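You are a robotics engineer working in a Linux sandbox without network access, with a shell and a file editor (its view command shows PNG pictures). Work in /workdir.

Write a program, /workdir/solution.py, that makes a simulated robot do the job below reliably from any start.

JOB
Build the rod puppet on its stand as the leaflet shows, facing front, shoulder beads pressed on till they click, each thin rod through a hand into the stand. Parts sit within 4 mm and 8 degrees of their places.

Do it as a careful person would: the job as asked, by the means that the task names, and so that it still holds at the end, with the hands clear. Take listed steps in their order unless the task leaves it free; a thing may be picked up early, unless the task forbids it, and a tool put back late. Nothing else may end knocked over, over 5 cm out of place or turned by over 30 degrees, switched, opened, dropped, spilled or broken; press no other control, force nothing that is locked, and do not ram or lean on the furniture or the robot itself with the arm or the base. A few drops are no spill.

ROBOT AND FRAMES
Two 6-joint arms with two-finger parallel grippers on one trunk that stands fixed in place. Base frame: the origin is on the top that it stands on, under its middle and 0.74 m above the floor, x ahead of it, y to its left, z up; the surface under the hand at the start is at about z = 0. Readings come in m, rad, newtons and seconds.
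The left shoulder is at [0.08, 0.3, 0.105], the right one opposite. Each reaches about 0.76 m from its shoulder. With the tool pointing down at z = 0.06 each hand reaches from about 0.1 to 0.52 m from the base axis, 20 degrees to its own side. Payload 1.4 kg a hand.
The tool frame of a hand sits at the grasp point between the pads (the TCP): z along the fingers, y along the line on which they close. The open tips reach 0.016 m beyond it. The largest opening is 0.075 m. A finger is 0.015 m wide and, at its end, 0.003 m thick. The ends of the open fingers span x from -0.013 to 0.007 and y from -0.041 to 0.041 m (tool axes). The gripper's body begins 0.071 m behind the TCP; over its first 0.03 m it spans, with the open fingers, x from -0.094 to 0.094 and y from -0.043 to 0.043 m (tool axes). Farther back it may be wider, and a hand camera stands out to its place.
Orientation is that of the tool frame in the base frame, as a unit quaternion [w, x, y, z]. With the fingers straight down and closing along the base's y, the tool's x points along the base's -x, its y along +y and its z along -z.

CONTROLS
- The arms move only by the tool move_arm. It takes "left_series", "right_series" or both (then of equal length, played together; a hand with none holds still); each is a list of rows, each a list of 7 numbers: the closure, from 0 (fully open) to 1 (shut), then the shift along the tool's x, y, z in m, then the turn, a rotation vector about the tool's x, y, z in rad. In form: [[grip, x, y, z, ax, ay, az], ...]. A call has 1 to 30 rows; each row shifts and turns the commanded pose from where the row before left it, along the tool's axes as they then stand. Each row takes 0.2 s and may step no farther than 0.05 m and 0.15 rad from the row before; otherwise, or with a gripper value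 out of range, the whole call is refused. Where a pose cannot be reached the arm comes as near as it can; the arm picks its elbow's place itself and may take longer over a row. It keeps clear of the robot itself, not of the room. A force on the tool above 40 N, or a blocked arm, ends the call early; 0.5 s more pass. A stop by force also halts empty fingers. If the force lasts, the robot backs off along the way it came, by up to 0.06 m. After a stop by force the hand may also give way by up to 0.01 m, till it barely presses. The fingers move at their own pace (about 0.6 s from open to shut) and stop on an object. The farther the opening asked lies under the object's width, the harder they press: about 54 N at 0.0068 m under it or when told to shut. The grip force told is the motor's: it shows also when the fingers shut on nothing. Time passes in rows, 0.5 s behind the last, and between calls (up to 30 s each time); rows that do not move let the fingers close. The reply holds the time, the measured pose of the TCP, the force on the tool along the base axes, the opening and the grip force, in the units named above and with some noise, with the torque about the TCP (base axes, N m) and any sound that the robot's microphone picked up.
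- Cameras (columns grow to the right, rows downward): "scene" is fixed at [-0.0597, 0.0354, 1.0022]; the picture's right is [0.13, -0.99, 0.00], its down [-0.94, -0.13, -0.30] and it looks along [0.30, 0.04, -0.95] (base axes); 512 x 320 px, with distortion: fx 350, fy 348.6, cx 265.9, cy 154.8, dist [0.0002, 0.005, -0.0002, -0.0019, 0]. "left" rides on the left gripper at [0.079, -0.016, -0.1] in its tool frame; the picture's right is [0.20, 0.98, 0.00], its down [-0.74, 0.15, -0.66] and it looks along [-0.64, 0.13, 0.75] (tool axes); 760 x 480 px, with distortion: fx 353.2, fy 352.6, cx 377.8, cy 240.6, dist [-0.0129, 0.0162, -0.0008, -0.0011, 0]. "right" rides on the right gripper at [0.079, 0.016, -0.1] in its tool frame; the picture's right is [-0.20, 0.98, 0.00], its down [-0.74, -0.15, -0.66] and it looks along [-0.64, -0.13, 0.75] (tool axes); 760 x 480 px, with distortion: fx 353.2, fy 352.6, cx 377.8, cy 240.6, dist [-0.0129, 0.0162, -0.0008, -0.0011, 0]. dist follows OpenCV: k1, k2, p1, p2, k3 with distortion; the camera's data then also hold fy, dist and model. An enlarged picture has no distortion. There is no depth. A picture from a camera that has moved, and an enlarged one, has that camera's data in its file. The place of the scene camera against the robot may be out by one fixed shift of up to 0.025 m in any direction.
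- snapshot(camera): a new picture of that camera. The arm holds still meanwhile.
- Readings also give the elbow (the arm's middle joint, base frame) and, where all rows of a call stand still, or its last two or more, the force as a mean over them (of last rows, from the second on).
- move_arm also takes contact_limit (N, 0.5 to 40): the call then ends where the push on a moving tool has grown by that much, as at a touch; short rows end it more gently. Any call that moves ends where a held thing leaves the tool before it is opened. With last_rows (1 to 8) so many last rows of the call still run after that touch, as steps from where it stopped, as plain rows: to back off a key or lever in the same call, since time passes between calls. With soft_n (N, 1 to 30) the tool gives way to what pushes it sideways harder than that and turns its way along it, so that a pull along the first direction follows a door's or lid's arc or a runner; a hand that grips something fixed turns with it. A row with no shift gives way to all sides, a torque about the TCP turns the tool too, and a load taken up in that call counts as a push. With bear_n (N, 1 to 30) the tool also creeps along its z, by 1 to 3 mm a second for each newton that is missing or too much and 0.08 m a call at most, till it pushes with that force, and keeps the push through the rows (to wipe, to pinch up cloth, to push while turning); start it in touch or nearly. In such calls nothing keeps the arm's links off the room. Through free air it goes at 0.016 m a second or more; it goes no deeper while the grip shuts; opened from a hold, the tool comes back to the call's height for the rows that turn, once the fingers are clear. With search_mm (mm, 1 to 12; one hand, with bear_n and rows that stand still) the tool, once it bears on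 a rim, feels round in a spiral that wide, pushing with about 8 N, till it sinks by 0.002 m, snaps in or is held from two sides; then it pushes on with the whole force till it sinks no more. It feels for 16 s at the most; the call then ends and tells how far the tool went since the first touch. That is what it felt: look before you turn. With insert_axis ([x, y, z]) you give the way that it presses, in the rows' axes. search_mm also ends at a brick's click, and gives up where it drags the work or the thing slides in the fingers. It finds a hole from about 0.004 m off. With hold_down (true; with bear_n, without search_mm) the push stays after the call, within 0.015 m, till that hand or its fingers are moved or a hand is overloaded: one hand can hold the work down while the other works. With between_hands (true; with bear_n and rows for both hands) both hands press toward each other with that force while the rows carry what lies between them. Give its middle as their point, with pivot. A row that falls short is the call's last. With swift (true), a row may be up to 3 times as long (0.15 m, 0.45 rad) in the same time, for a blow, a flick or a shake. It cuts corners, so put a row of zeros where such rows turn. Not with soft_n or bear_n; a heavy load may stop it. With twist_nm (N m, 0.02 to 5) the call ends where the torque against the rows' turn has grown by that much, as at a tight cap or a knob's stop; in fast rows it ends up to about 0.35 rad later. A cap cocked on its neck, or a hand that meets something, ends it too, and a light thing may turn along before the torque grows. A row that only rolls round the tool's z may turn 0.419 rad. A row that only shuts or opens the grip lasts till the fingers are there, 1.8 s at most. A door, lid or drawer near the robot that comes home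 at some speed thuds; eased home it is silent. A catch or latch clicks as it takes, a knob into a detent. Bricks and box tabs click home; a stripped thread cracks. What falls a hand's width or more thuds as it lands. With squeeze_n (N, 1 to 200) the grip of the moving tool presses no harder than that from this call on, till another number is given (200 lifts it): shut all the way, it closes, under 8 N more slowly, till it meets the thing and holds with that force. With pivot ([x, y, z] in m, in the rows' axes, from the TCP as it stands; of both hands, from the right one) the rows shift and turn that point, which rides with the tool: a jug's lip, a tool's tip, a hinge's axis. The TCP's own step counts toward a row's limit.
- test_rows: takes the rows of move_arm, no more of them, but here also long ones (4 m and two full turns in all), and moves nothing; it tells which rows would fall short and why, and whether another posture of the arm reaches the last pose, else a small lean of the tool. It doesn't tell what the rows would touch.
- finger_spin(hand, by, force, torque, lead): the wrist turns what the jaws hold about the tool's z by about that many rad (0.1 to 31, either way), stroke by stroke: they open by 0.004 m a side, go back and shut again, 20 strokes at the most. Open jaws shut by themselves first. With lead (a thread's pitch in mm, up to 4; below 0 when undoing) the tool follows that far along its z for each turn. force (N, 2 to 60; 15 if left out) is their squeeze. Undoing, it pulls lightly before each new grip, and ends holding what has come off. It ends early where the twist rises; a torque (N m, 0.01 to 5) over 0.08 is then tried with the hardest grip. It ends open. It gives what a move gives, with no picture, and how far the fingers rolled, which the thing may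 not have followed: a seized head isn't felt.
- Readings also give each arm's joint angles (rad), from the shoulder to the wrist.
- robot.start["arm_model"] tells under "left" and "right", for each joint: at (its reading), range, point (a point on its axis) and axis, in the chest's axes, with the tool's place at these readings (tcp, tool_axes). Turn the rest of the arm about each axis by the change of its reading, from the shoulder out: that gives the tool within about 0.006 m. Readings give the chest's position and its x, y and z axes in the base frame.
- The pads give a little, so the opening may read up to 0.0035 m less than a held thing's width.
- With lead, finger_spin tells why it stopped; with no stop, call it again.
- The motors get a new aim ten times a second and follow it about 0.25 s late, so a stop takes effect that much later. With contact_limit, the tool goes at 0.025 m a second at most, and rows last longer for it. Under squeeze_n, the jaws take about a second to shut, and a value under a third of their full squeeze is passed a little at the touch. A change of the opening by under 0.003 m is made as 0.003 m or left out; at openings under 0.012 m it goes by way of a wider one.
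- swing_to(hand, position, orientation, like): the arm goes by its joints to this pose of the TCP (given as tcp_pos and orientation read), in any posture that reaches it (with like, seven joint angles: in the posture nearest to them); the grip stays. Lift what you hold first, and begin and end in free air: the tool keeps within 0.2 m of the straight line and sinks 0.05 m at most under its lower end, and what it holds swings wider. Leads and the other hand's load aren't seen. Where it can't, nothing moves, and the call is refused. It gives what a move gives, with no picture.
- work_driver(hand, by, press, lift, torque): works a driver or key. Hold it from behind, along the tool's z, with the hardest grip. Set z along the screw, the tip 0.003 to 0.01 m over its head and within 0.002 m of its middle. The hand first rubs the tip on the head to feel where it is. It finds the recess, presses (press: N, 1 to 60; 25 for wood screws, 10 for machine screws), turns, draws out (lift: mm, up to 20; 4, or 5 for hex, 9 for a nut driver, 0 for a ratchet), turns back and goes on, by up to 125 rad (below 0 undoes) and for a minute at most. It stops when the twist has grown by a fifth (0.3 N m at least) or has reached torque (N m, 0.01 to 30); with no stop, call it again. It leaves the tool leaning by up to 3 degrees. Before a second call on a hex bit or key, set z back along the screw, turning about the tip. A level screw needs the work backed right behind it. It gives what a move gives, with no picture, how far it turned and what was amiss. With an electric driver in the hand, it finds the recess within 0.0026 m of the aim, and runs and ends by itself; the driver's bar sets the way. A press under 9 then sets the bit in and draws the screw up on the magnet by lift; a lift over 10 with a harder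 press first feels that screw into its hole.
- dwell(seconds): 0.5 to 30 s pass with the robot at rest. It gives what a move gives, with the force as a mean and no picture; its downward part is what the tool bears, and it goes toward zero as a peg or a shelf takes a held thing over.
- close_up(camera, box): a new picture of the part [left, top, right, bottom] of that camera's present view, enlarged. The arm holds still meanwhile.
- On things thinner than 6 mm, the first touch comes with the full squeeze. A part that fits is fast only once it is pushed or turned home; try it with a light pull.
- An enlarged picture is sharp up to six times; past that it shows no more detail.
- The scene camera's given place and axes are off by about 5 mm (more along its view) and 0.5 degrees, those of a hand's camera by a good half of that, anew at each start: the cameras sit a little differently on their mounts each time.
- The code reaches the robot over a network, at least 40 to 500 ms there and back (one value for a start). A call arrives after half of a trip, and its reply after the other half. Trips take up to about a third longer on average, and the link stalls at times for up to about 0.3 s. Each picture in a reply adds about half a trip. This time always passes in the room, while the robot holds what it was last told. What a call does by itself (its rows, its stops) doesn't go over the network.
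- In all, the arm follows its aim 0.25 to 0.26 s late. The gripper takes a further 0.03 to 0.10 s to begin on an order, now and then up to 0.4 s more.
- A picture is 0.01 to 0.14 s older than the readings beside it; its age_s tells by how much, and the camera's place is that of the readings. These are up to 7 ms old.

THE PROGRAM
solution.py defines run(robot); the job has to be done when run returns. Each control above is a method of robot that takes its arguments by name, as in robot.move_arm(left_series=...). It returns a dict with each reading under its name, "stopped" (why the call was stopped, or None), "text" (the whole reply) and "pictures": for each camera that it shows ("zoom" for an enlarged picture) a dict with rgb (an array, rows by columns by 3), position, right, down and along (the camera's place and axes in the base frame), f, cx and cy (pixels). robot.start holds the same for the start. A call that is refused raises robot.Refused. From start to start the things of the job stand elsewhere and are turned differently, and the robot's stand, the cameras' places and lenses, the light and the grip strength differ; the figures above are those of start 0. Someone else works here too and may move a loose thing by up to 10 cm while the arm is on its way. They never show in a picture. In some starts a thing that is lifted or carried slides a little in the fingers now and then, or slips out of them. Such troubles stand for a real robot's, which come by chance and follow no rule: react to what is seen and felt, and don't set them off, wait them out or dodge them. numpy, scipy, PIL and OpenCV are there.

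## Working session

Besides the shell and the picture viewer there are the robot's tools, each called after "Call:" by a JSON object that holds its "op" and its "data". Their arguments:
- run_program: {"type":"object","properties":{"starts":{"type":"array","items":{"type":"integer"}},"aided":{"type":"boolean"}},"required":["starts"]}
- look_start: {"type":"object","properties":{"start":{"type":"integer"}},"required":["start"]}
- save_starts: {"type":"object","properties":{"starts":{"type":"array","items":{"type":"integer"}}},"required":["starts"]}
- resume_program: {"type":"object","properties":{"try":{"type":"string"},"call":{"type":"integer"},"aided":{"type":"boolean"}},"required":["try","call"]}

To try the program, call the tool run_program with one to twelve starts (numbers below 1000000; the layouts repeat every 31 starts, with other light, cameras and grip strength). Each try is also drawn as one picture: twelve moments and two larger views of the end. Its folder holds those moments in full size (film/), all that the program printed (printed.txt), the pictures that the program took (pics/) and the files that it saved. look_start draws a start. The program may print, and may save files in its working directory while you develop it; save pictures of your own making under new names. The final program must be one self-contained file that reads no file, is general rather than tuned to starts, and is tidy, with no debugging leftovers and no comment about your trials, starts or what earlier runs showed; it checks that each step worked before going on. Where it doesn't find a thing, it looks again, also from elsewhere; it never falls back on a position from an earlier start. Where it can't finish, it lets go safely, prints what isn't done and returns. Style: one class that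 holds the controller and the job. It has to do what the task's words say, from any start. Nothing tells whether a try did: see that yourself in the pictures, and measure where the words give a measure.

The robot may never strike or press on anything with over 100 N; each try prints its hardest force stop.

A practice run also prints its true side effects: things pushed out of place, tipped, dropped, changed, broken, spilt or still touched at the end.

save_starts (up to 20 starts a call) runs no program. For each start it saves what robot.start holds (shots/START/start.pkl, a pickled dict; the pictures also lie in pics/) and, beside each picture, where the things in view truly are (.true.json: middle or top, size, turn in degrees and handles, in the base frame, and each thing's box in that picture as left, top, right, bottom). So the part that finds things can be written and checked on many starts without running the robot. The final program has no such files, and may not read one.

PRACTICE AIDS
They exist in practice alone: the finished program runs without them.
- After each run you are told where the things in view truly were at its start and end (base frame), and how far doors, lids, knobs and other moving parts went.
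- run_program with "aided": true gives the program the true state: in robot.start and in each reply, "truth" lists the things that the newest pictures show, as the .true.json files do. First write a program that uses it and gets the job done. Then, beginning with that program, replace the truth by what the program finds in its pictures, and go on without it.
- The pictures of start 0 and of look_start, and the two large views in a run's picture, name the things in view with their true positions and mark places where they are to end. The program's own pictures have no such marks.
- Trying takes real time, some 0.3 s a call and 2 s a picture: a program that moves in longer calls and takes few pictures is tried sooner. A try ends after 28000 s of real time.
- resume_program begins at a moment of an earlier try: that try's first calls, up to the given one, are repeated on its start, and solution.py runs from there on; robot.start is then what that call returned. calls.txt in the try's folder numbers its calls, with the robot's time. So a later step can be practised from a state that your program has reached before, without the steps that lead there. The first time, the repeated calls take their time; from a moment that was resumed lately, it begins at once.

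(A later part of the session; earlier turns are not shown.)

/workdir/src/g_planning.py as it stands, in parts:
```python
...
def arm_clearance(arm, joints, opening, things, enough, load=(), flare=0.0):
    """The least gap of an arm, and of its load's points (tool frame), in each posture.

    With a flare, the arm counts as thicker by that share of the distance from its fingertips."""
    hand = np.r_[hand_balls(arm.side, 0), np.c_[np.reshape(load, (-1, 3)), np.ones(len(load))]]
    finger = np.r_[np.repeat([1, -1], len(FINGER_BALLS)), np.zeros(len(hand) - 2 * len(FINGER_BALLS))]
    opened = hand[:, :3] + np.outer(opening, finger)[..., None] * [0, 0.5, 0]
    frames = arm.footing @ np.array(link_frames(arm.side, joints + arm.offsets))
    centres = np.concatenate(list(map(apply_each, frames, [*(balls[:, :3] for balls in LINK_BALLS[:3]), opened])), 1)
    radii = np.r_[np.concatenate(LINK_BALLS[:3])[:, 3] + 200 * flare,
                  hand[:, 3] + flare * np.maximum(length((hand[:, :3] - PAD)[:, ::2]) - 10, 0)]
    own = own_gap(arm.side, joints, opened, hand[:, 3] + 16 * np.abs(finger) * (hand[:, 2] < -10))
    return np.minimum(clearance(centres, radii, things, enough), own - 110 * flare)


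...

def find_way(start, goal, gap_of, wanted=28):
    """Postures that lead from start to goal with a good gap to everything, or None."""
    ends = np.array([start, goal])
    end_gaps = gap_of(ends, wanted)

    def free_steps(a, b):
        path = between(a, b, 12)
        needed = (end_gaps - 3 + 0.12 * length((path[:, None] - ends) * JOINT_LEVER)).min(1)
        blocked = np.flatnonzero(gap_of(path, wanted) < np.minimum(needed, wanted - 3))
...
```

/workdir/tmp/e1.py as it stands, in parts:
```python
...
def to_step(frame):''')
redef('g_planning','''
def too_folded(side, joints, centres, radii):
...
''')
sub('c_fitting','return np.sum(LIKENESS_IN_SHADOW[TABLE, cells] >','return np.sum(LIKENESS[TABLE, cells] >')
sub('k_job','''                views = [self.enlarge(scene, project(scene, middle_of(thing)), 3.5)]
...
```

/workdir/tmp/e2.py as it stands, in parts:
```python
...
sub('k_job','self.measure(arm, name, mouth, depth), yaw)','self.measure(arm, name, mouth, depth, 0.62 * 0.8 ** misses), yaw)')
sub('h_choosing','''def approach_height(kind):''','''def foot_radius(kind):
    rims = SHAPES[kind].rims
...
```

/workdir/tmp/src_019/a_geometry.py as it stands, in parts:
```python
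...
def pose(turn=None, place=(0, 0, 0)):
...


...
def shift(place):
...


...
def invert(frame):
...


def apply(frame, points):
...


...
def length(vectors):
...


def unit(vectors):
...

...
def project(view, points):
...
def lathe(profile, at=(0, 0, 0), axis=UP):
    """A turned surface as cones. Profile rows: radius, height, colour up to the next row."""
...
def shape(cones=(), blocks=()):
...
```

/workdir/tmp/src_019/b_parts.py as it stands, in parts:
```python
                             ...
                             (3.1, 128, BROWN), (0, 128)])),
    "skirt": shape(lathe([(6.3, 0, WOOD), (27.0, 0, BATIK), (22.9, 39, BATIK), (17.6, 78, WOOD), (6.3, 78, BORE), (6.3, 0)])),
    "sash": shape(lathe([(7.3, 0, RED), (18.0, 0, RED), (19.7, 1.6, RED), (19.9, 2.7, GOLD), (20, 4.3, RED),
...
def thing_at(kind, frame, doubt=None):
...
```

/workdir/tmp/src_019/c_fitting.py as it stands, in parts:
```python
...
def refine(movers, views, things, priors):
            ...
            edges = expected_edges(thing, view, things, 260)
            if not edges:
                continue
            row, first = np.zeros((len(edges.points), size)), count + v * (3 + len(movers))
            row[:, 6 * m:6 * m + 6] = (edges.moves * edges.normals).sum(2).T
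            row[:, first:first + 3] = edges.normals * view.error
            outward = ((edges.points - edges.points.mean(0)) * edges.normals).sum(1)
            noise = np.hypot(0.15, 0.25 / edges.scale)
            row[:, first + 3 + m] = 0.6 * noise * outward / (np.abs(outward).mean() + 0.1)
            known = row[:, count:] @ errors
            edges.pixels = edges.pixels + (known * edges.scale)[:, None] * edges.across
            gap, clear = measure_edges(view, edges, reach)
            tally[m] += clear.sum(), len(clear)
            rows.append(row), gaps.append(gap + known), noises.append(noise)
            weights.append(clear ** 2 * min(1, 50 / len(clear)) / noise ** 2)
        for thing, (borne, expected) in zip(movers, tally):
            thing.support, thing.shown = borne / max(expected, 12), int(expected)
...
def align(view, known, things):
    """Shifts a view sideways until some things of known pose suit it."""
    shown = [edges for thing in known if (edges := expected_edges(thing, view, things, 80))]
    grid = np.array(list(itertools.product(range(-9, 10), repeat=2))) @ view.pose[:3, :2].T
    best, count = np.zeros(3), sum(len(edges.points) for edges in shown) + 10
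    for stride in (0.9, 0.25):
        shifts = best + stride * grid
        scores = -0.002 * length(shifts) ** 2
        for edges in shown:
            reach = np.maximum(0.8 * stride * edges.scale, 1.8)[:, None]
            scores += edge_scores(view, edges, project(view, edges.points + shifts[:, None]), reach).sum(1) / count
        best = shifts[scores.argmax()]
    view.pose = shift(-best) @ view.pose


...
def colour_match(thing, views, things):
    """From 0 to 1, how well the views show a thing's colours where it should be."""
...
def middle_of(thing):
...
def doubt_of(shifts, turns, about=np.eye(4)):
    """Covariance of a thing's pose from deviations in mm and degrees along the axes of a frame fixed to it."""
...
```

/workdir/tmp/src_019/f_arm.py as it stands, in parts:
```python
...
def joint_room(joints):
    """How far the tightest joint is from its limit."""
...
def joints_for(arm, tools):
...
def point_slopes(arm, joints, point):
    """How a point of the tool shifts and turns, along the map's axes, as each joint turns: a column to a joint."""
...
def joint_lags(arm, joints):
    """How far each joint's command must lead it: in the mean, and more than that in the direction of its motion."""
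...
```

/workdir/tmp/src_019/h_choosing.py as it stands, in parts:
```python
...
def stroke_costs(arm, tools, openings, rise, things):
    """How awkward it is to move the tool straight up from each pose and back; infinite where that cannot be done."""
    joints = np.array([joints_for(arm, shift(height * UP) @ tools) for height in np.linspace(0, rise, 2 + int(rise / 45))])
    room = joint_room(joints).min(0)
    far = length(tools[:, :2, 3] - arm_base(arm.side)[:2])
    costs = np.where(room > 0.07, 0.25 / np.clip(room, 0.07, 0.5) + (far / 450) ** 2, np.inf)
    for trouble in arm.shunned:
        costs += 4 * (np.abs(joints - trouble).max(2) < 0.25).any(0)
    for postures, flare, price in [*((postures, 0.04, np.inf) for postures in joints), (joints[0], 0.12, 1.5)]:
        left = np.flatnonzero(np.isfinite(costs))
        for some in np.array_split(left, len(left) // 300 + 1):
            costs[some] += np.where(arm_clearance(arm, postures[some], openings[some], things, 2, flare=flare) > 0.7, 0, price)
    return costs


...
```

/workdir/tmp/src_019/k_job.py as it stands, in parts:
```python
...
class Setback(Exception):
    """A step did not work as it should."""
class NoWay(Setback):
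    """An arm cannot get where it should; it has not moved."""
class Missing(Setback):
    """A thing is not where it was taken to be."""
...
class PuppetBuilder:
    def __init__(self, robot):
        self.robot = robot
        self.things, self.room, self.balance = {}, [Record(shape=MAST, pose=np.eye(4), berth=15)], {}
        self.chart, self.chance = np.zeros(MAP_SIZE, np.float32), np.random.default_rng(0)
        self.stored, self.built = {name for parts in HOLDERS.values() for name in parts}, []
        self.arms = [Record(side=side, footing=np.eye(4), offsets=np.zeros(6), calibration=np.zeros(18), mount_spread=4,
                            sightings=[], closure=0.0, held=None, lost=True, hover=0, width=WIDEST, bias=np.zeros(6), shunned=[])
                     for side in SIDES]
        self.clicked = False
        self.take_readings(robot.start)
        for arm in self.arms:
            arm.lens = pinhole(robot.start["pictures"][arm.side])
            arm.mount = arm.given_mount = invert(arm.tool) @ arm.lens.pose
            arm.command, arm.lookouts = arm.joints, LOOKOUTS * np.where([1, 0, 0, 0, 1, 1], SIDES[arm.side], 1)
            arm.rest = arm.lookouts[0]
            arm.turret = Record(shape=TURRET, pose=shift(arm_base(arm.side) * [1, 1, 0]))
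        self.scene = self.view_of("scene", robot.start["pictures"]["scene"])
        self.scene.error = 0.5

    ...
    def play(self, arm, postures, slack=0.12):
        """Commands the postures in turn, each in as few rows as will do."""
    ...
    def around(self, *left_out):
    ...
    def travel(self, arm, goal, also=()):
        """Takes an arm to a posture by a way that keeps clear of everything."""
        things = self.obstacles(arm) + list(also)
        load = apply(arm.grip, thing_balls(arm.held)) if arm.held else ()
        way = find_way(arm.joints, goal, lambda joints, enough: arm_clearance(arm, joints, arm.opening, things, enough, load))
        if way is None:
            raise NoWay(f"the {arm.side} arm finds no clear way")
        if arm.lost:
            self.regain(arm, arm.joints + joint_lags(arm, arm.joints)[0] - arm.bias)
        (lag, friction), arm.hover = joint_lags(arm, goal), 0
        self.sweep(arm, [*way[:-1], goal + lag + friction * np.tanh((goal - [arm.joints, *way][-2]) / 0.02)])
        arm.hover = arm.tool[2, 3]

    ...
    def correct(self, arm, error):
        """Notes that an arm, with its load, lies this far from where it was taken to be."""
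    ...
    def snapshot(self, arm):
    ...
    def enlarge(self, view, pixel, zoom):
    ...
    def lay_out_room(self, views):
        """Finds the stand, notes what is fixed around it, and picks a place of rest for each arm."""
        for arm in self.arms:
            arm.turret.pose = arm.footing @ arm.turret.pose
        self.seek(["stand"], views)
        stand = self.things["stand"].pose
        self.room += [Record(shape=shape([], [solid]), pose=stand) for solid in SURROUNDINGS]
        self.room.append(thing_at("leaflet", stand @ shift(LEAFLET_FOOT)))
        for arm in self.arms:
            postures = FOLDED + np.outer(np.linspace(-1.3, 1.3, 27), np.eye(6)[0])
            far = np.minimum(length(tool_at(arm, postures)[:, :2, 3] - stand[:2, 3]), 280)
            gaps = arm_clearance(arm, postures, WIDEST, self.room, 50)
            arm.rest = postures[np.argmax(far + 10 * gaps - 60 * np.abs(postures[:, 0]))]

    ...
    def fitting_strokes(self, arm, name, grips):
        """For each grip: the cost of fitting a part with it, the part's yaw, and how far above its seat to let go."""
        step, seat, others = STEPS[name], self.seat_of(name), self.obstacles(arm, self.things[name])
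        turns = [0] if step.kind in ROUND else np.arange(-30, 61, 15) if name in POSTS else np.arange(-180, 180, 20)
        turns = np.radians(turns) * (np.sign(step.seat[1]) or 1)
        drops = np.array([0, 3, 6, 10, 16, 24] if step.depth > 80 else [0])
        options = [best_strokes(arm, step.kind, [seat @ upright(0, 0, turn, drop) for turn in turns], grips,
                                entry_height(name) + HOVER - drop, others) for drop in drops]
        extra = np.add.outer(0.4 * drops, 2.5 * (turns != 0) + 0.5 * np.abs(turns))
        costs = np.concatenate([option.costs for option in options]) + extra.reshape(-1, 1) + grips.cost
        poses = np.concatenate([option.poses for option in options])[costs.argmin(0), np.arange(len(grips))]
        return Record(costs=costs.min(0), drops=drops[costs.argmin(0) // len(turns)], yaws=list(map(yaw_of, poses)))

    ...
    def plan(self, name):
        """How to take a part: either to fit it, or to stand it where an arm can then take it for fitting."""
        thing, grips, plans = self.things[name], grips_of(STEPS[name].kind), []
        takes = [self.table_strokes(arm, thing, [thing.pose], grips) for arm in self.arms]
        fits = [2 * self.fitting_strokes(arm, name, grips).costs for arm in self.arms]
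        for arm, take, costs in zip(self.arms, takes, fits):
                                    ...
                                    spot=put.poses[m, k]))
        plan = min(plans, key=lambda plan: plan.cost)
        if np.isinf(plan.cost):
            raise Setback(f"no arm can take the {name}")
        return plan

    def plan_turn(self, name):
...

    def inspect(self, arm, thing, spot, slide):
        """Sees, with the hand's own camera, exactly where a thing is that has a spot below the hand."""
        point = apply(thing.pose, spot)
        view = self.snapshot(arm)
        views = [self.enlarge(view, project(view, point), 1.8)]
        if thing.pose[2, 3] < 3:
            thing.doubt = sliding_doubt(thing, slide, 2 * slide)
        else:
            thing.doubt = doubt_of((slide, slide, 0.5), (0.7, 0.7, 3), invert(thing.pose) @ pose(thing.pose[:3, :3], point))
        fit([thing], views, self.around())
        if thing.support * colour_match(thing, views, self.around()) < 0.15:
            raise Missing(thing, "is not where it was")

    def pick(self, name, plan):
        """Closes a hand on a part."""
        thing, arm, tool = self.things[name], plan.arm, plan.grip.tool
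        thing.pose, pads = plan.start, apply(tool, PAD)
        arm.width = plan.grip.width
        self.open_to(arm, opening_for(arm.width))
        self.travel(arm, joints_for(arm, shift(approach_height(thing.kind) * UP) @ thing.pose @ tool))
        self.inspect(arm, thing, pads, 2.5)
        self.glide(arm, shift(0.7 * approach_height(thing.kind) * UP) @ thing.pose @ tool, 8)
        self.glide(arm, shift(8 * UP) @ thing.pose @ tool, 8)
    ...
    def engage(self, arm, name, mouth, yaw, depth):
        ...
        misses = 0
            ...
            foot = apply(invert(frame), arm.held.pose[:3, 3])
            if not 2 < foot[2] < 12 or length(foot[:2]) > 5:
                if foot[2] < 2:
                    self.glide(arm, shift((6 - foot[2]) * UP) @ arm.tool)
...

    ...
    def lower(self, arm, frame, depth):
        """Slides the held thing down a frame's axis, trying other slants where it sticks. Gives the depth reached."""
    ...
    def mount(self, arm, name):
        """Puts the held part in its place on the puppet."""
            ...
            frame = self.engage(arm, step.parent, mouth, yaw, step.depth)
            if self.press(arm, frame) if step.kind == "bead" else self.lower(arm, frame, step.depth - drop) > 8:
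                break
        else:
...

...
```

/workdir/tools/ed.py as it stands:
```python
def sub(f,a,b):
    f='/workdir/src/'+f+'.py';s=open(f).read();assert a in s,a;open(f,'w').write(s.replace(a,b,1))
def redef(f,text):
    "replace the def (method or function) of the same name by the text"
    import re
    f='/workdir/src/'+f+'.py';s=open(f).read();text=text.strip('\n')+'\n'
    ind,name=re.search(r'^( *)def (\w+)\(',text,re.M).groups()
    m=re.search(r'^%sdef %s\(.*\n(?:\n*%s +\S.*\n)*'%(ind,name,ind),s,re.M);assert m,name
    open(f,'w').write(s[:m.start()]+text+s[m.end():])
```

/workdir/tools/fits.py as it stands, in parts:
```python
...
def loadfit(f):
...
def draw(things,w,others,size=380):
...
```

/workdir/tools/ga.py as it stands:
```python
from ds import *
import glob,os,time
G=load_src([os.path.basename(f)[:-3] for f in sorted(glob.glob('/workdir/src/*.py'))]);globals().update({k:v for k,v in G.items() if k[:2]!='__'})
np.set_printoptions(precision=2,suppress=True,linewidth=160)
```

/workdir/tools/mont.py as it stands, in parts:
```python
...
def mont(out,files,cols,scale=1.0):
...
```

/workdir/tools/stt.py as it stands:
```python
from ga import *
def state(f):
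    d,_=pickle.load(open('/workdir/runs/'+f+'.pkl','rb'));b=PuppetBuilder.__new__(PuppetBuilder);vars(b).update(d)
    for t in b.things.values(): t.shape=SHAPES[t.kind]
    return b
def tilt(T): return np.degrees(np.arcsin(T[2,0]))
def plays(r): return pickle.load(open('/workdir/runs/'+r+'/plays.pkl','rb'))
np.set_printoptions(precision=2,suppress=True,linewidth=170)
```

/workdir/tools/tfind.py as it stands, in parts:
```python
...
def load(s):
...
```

View /workdir/tmp/m.jpg

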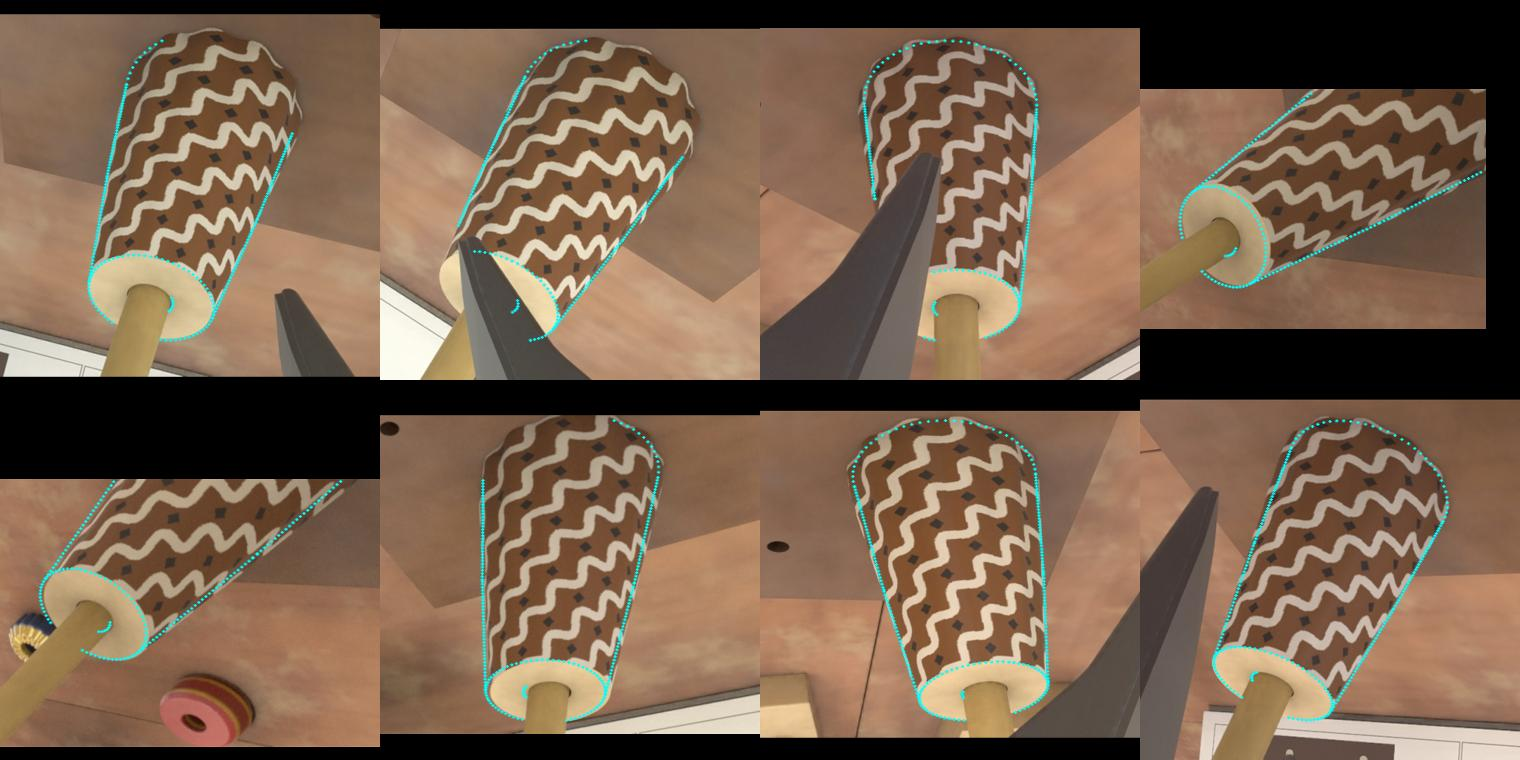

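```bash
cd /workdir; export OPENBLAS_NUM_THREADS=1; for k in 4 7 9 11 13 14 2 6 8 10 12 34; do echo -n "$k: $(grep -c '  align' runs/019_start$k/log.txt) "; done; echo; cat runs/019_start*/log.txt | grep '  align' | tr -d '()' | awk '{d=sqrt($5*$5+$6*$6+$7*$7);h[int(d)]++}END{for(k=6;k<20;k++)printf "%d:%d ",k,h[k];print ""}'; sed -n 160,278p src/a_geometry.py; python - <<'E'
import sys;sys.path.insert(0,'tools')
from fits import *
T=pickle.load(open('runs/019_start7/truths.pkl','rb'));print(T[0][2][1]['centre'])
ims=[]
for k in (4,7,9,11,13,14,2,6,8,10,12,34):
  for f in sorted(glob.glob(f'runs/019_start{k}/fits/*skirt.pkl'))[:2]:
    m,V,things,pr=loadfit(f)
    for w in V:
        d=unit(w.pose[:3,3]-middle_of(m[-1]));s=w.f/length(w.pose[:3,3]-middle_of(m[-1]))
        if s>2: ims.append((d[2],draw(m,w,things)))
ims.sort(key=lambda a:-a[0]);print(len(ims))
mont('tmp/m.jpg',[i for _,i in ims[:3]],3)
E
```

```text
4: 3 7: 3 9: 1 11: 14 13: 2 14: 6 2: 4 6: 15 8: 7 10: 1 12: 6 34: 4 
6:37 7:16 8:7 9:1 10:5 11:0 12:0 13:0 14:0 15:0 16:0 17:0 18:0 19:0 


def box(xs, ys, zs, colour):
    return block(list(itertools.product(xs, ys, zs)), colour)


def shape(cones=(), blocks=()):
    cones = np.array(cones, float).reshape(-1, 10)
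    base, axis, height, r0, r1 = cones[:, :3], cones[:, 3:6], cones[:, 6], cones[:, 7], cones[:, 8]
    rims = np.unique(np.r_[np.c_[base, axis, r0], np.c_[base + axis * height[:, None], axis, r1]].round(3), axis=0)
    points = np.concatenate([rims[:, :3], *(b.corners for b in blocks)])
    radii = np.r_[rims[:, 6], np.zeros(len(points) - len(rims))]
    middle = (points.min(0) + points.max(0)) / 2
    return Record(base=base, axis=axis, height=height, r0=r0, slope=(r1 - r0) / height,
                  colour=cones[:, 9].astype(int), rims=rims[rims[:, 6] > 0.5], blocks=list(blocks),
                  middle=middle, radius=(length(points - middle) + radii).max())


def hit_shape(form, eye, lines):
    """Depth and colour at which lines from one eye first meet a shape, all in its own frame."""
    depth, colour = np.full(len(lines), np.inf), np.full(len(lines), NOTHING)
    if len(form.base):
        offset = eye - form.base
        level, climb = (offset * form.axis).sum(1), lines @ form.axis.T
        radius = form.r0 + form.slope * level
        a = 1 - climb ** 2 * (1 + form.slope ** 2)
        b = lines @ offset.T - climb * (level + form.slope * radius)
        c = (offset ** 2).sum(1) - level ** 2 - radius ** 2
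        with np.errstate(invalid="ignore", divide="ignore"):
            root = np.sqrt(b * b - a * c)
            depths = np.stack([(-b - root) / a, (-b + root) / a])
            along = level + depths * climb
            depths = np.where((depths > 0) & (along >= 0) & (along <= form.height), depths, np.inf).min(0)
        depth = depths.min(1)
        colour = np.where(np.isfinite(depth), form.colour[depths.argmin(1)], NOTHING)
    for solid in form.blocks:
        rate = lines @ solid.planes[:, :3].T + 1e-12
        crossing = -(solid.planes[:, :3] @ eye + solid.planes[:, 3]) / rate
        enter, leave = np.where(rate < 0, crossing, -np.inf).max(1), np.where(rate > 0, crossing, np.inf).min(1)
        hit = (enter > 0) & (enter < leave) & (enter < depth)
        depth[hit], colour[hit] = enter[hit], solid.colour
    return depth, colour


def hit_things(things, eye, lines):
    """Depth, colour and index of the thing that each line from the eye meets first."""
    depth = np.full(len(lines), np.inf)
    colour, index = np.full(len(lines), NOTHING), np.full(len(lines), -1)
    for k, thing in enumerate(things):
        towards = apply(thing.pose, thing.shape.middle) - eye
        near = np.flatnonzero(towards @ towards - np.maximum(lines @ towards, 0) ** 2 < thing.shape.radius ** 2)
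        if len(near):
            found, paint = hit_shape(thing.shape, apply(invert(thing.pose), eye), lines[near] @ thing.pose[:3, :3])
            first = found < depth[near]
            depth[near[first]], colour[near[first]], index[near[first]] = found[first], paint[first], k
    return depth, colour, index


def gap_to_shape(form, points):
    """Distance from points in a shape's frame to the shape, its cones taken as solid."""
    gap = np.full(len(points), np.inf)
    if len(form.base):
        level = points @ form.axis.T - (form.base * form.axis).sum(1)
        square = (points ** 2).sum(1)[:, None] - 2 * points @ form.base.T + (form.base ** 2).sum(1)
        radial = np.sqrt(np.maximum(square - level ** 2, 0))
        within = np.clip(level, 0, form.height)
        capped = np.hypot(np.maximum(radial - form.r0 - form.slope * within, 0), level - within)
        foot = np.clip((level + form.slope * (radial - form.r0)) / (1 + form.slope ** 2), 0, form.height)
        gap = np.minimum(capped, np.hypot(radial - form.r0 - form.slope * foot, level - foot)).min(1)
    for solid in form.blocks:
        gap = np.minimum(gap, (points @ solid.planes[:, :3].T + solid.planes[:, 3]).max(1))
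    return gap


def line_points(form, eye, spacing):
    """Points and tangents along the rims, edges and side outlines of a shape, in its own frame."""
    points, tangents = [], []
    for rim in form.rims:
        across = swing(UP, rim[3:6])[:, :2].T
        angles = np.linspace(0, 2 * np.pi, int(np.clip(2 * np.pi * rim[6] / spacing, 12, 72)), endpoint=False)
        points.append(rim[:3] + rim[6] * np.c_[np.cos(angles), np.sin(angles)] @ across)
        tangents.append(np.c_[-np.sin(angles), np.cos(angles)] @ across)
    straight = [edge for solid in form.blocks for edge in solid.edges]
    creases = len(straight)
    for base, axis, height, r0, slope in zip(form.base, form.axis, form.height, form.r0, form.slope):
        level = (eye - base) @ axis
        out = eye - base - level * axis
        cosine = (r0 + slope * level) / max(length(out), 1e-6)
        if abs(cosine) < 1 and height > 0.3 * spacing:
            ahead, aside = unit(out), np.cross(axis, unit(out))
            for sine in np.sqrt(1 - cosine ** 2) * np.array([-1, 1]):
                spoke = cosine * ahead + sine * aside
                straight.append((base + r0 * spoke, base + height * axis + (r0 + slope * height) * spoke))
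    sharp = [np.zeros(len(p), bool) for p in points]
    for k, (start, end) in enumerate(straight):
        count = int(np.clip(round(length(end - start) / spacing), 1, 40))
        points.append(start + np.outer((np.arange(count) + 0.5) / count, end - start))
        tangents.append(np.tile(unit(end - start), (count, 1)))
        sharp.append(np.full(count, k < creases))
    return np.concatenate(points), np.concatenate(tangents), np.concatenate(sharp)


def visible_edges(thing, view, others):
    """The edges of a thing that a view should show: points, normals and the colours on their two sides."""
    eye = view.pose[:3, 3]
    spacing = max(1.2, 2.5 * length(apply(thing.pose, thing.shape.middle) - eye) / view.f)
    points, tangents, sharp = line_points(thing.shape, apply(invert(thing.pose), eye), spacing)
    points, tangents = apply(thing.pose, points), tangents @ thing.pose[:3, :3].T
    shown = inside(view, project(view, points), 4)
    points, tangents, sharp = points[shown], tangents[shown], sharp[shown]
    normals = unit(np.cross(points - eye, tangents))
    lines = unit(np.r_[points - 0.03 * normals, points + 0.03 * normals] - eye)
    depth, colour, index = (a.reshape(2, -1) for a in hit_things([thing, *others], eye, lines))
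    behind = np.minimum(depth - length(points - eye), 1e3)
    own = ((index == 0) & (behind < 3)).any(0)
    open_to_view = (behind > np.where(index == 0, -3, -0.3)).all(0)
    marked = (colour[0] != colour[1]) | (np.abs(behind[0] - behind[1]) > 6) | (sharp & (np.abs(behind) < 0.3).all(0))
    keep = own & open_to_view & marked
    return Record(points=points[keep], normals=normals[keep], colours=colour[:, keep])
[0.392, 0.186, 0.039]
24
```

```bash
cd /workdir; export OPENBLAS_NUM_THREADS=1; python - <<'E'
import sys;sys.path.insert(0,'tools')
from ed import *
sub('a_geometry','def shape(cones=(), blocks=()):','def shape(cones=(), blocks=(), rough=0.0):\n    """A body made of cones and blocks. Its outline may look wider or narrower by as much as it is rough."""')
sub('a_geometry','middle=middle, radius=(length(points - middle) + radii).max())','middle=middle, radius=(length(points - middle) + radii).max(), rough=rough)')
sub('c_fitting','= 0.6 * noise * outward','= (0.6 * noise + thing.shape.rough) * outward')
sub('c_fitting','''    grid = np.array(list(itertools.product(range(-9, 10), repeat=2))) @ view.pose[:3, :2].T
    best, count = np.zeros(3), sum(len(edges.points) for edges in shown) + 10
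    for stride in (0.9, 0.25):
        shifts = best + stride * grid
        scores = -0.002 * length(shifts) ** 2
''','''    best, count = np.zeros(3), sum(len(edges.points) for edges in shown) + 10
    for stride, steps in ((0.9, 17), (0.25, 6)):
        shifts = best + stride * np.array(list(itertools.product(range(-steps, steps + 1), repeat=2))) @ view.pose[:3, :2].T
        scores = -0.012 * length(shifts)
''')
E
cat > tmp/sk.py <<'E'
import sys;sys.path.insert(0,'tools')
from fits import *
cases=[]
for k in (4,7,9,11,13,14,2,6,8,10,12,34):
  T=pickle.load(open(f'runs/019_start{k}/truths.pkl','rb'))
  for f in sorted(glob.glob(f'runs/019_start{k}/fits/*skirt.pkl')):
    m,V,things,pr=loadfit(f);c=int(f.split('/')[-1][:4])
    if len(m)<2: continue
    g=lambda w:[np.array(t['centre'])*1000 for cc,_,L in T if cc<=c for t in L if w in t['name']][-1]
    m[0].pose=pr[0][0];m[1].pose=pr[1][0]
    for w in V: align(w,[m[0]],things)
    cases.append((f,m,V,things,pr,g('skirt')-g('main rod')))
print(len(cases))
for r0,r1,r2,rough in eval(sys.argv[1]):
    sh=shape(lathe([(6.3, 0, WOOD), (r0, 0, BATIK), (r1, 39, BATIK), (r2, 78, WOOD), (6.3, 78, BORE), (6.3, 0)]),rough=rough)
    E=[];Sp=[];ims=[]
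    for f,m,V,things,pr,tr in cases:
        m[1].shape=sh
        for t,(p,d) in zip(m,pr): t.pose,t.doubt=p,d
        fit(m,V,things)
        E.append(middle_of(m[1])-middle_of(m[0])-tr);Sp.append(m[1].support)
        ims+=[(length(E[-1][:2]),draw(m,w,things,300)) for w in V]
    E=np.array(E);print(r0,r1,r2,rough,'support %.3f'%np.mean(Sp),'err',np.percentile(length(E[:,:2]),[50,75,90,100]).round(2),flush=True)
ims.sort(key=lambda a:-a[0]);mont('tmp/m.jpg',[i for _,i in ims[:15]],5)
E
python tmp/sk.py "[(27,22.9,17.6,0),(28.3,23.3,17.6,0),(28.3,23.3,17.6,.7),(29,23.6,17.6,.7),(28.5,23.5,17.8,.5)]"
```

```text
59
27 22.9 17.6 0 support 0.674 err [1.84 2.14 2.69 4.07]
28.3 23.3 17.6 0 support 0.712 err [1.36 1.89 2.17 2.9 ]
28.3 23.3 17.6 0.7 support 0.713 err [1.43 1.85 2.2  2.78]
29 23.6 17.6 0.7 support 0.699 err [1.28 1.71 2.28 3.9 ]
28.5 23.5 17.8 0.5 support 0.713 err [1.39 1.98 2.44 4.01]
```

View /workdir/tmp/m.jpg

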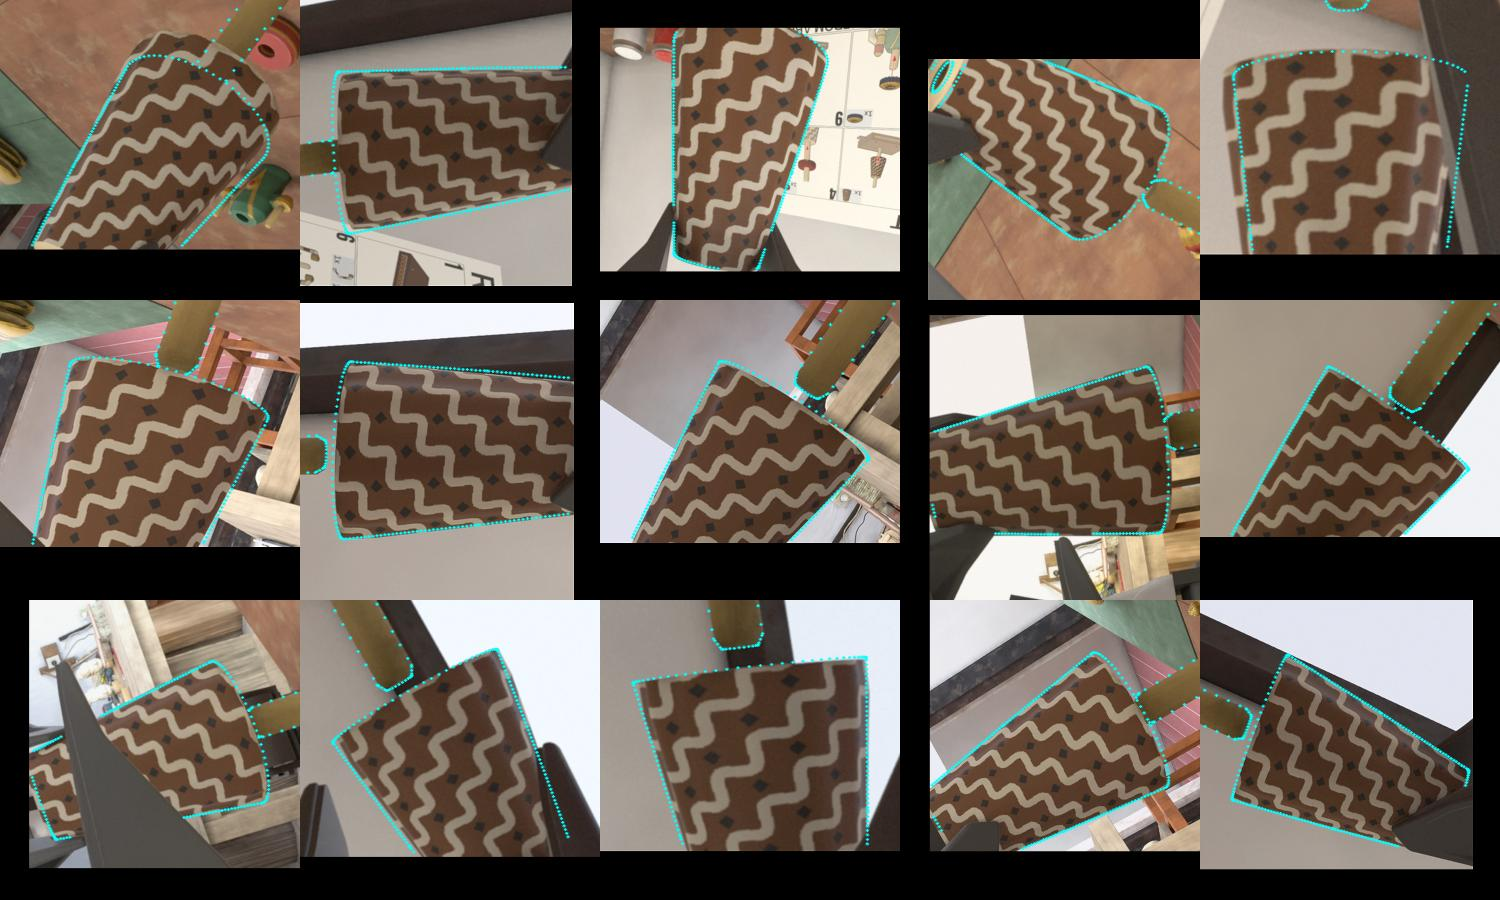

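```bash
cd /workdir; export OPENBLAS_NUM_THREADS=1; python - <<'E'
import sys;sys.path.insert(0,'tools')
from ed import *
sub('a_geometry','def shape(cones=(), blocks=(), rough=0.0):\n    """A body made of cones and blocks. Its outline may look wider or narrower by as much as it is rough."""','def shape(cones=(), blocks=()):')
sub('a_geometry',', rough=rough)',')')
sub('c_fitting','= (0.6 * noise + thing.shape.rough) * outward','= 0.6 * noise * outward')
sub('c_fitting','-0.012 * length(shifts)','-0.016 * length(shifts)')
sub('b_parts','(27.0, 0, BATIK), (22.9, 39, BATIK)','(28.4, 0, BATIK), (23.3, 39, BATIK)')
sub('g_planning','own - 110 * flare)','own + arm.daring - 110 * flare)')
sub('g_planning','def find_way(start, goal, gap_of, wanted=28):','def find_way(start, goal, gap_of, wanted):')
sub('k_job','''sightings=[], closure=0.0, held=None, lost=True, hover=0, width=WIDEST, bias=np.zeros(6), shunned=[])
''','''sightings=[], closure=0.0, held=None, lost=True, hover=0, width=WIDEST, bias=np.zeros(6),
                            shunned=[], daring=0)
''')
sub('k_job','''        way = find_way(arm.joints, goal, lambda joints, enough: arm_clearance(arm, joints, arm.opening, things, enough, load))
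        if way is None:
''','''
        def gap_of(joints, enough):
            return arm_clearance(arm, joints, arm.opening, things, enough, load)

        way = find_way(arm.joints, goal, gap_of, 28) or find_way(arm.joints, goal, gap_of, 13)
        if not way:
''')
sub('k_job','arm.rest = postures[np.argmax(far + 10 * gaps - 60 * np.abs(postures[:, 0]))]','arm.rest = postures[np.argmax(far + 10 * gaps - 60 * np.abs(postures[:, 0] - 0.7 * SIDES[arm.side]))]')
sub('k_job','np.arange(-30, 61, 15) if name in POSTS','np.arange(-30, 91, 15) if name in POSTS')
sub('k_job','''        plan = min(plans, key=lambda plan: plan.cost)
        if np.isinf(plan.cost):
            raise Setback(f"no arm can take the {name}")
        return plan
''','''        return self.cheapest(plans, f"no arm can take the {name}")
''')
sub('k_job','''        plan = min(plans, key=lambda plan: plan.cost)
        if np.isinf(plan.cost):
            raise Setback(f"no arm can turn the {name}")
        return plan
''','''        return self.cheapest(plans, f"no arm can turn the {name}")

    def cheapest(self, plans, trouble):
        """The best of the plans. Where none will do, later plans may come nearer to the robot's own limits."""
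        plan = min(plans, key=lambda plan: plan.cost)
        if np.isinf(plan.cost):
            for arm in self.arms:
                arm.daring = min(arm.daring + 4, 8)
            raise Setback(trouble)
        return plan
''')
redef('k_job','''
    def inspect(self, arm, thing, spot, slide):
        """Sees, with the hand's own camera, exactly where a thing is that has a spot below the hand."""
        point, others, trials = apply(thing.pose, spot), self.around(thing), []
        view = self.snapshot(arm)
        views = [self.enlarge(view, project(view, point), 1.8)]
        about, tip = invert(thing.pose) @ shift(point), 0.05 if thing.pose[2, 3] < 3 else 0.7
        for wider in (1, 2.5):
            shifts = wider * np.hypot((slide, slide, 0), view.error)
            seen = thing_at(thing.kind, thing.pose, doubt_of(shifts, (tip, tip, 2 + slide * wider), about))
            fit([seen], views, others)
            seen.merit = seen.support * colour_match(seen, views, others) - 0.02 * (wider - 1)
            trials.append(seen)
            if seen.merit > 0.5:
                break
        seen = max(trials, key=lambda trial: trial.merit)
        if seen.merit < 0.15:
            raise Missing(thing, "is not where it was")
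        error = (point - apply(seen.pose, spot)) * UP
        thing.pose = shift(error) @ seen.pose
        self.correct(arm, error)
''')
redef('k_job','''
    def press(self, arm, frame, depth):
        """Presses the held bead down, harder and harder, until it clicks. Tells whether it did.

        The push slants a little towards the main rod, so that the puppet does not lean away from it."""
        inward = unit((self.things["stand"].pose - frame)[:3, 3] * [1, 1, 0])
        home = joints_for(arm, shift(inward) @ frame @ shift(-depth * UP) @ invert(arm.grip))
        if joint_room(home) < -0.02:
            raise NoWay(f"the {arm.side} arm does not reach that far")
        lean = (0.1 * inward - UP) @ point_slopes(arm, home, arm.grip[:3, 3])[:3] / STIFFNESS
        self.clicked, start = False, home + joint_lags(arm, home)[0]
        with contextlib.suppress(Setback):
            for force in range(4, 37, 4):
                self.play(arm, np.linspace(arm.command, start + force * lean, 4)[1:], slack=1)
                if self.clicked or length(apply(invert(frame), arm.held.pose[:3, 3])[:2]) > 5 + 0.35 * force:
                    break
        with contextlib.suppress(Setback):
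            self.play(arm, np.linspace(arm.command, start, 6)[1:])
        return self.clicked
''')
sub('k_job','''            if self.press(arm, frame) if step.kind == "bead" else self.lower(arm, frame, step.depth - drop) > 8:
''','''            if self.press(arm, frame, step.depth) if step.kind == "bead" else self.lower(arm, frame, step.depth - drop) > 8:
''')
sub('k_job','''            if not 2 < foot[2] < 12 or length(foot[:2]) > 5:
''','''            if foot[2] < -3.7 and length(foot[:2]) < 1.5:
                return frame
            if not 2 < foot[2] < 12 or length(foot[:2]) > 5:
''')
sub('h_choosing','''    for postures, flare, price in [*((postures, 0.04, np.inf) for postures in joints), (joints[0], 0.12, 1.5)]:
        left = np.flatnonzero(np.isfinite(costs))
        for some in np.array_split(left, len(left) // 300 + 1):
            costs[some] += np.where(arm_clearance(arm, postures[some], openings[some], things, 2, flare=flare) > 0.7, 0, price)
''','''    sight = np.linspace(arm.mount[:3, 3], PAD, 8)[1:-2]
    for postures, load, flare, price in [*((postures, (), 0.04, np.inf) for postures in joints), (joints[0], sight, 0.12, 1.5)]:
        left = np.flatnonzero(np.isfinite(costs))
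        for some in np.array_split(left, len(left) // 300 + 1):
            costs[some] += np.where(arm_clearance(arm, postures[some], openings[some], things, 2, load, flare) > 0.7, 0, price)
''')
E
sed -i 's/    for t in b.things.values(): t.shape=SHAPES\[t.kind\]/&\n    for a in b.arms: a.daring=getattr(a,"daring",0)/' tools/stt.py; sed -i 's/^            for t in b.things.values(): t.shape=SHAPES\[t.kind\]/&\n            for a in b.arms: a.daring=getattr(a,"daring",0)/' tools/dev.py
python - <<'E'
import sys;sys.path.insert(0,'tools')
from stt import *
for f,name in (('019_start2/state_a_blue_arm','blue arm'),('019_start11/state_a_second_bead','second bead'),('019_start13/state_a_blue_arm','blue arm')):
    b=state(f)
    for a in b.arms:
        a.joints=FOLDED+[0.7*SIDES[a.side],0,0,0,0,0];print(arm_clearance(a,np.array([a.joints,*a.lookouts]),75,[],100))
    t=time.time();p=b.plan(name);print(p.arm.side,tilt(p.grip.tool),p.cost,p.spot is not None,time.time()-t)
E
```

```text
[ 50.35  59.84 100.   100.    80.34  80.34 100.   100.  ]
[ 50.35  59.84 100.   100.    80.34  80.34 100.   100.  ]
right -29.999999999999996 12.721155445685014 False 0.5285792350769043
[ 50.35  59.84 100.   100.    80.34  80.34 100.   100.  ]
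[ 50.35  59.84 100.   100.    80.34  80.34 100.   100.  ]
right 35.99999999999999 9.277831142609463 False 0.20490145683288574
[ 50.35  59.84 100.   100.    80.34  80.34 100.   100.  ]
[ 50.35  59.84 100.   100.    80.34  80.34 100.   100.  ]
right -35.99999999999999 8.029747919491866 False 0.5354974269866943
```

```bash
cd /workdir; rm -rf tmp/src_020; cp -r src tmp/src_020; cat solution.py; ls tmp/exp.py
```

```text
import sys;sys.path.insert(0,'/workdir/tools')
from dev import run
ls: cannot access 'tmp/exp.py': No such file or directory
```

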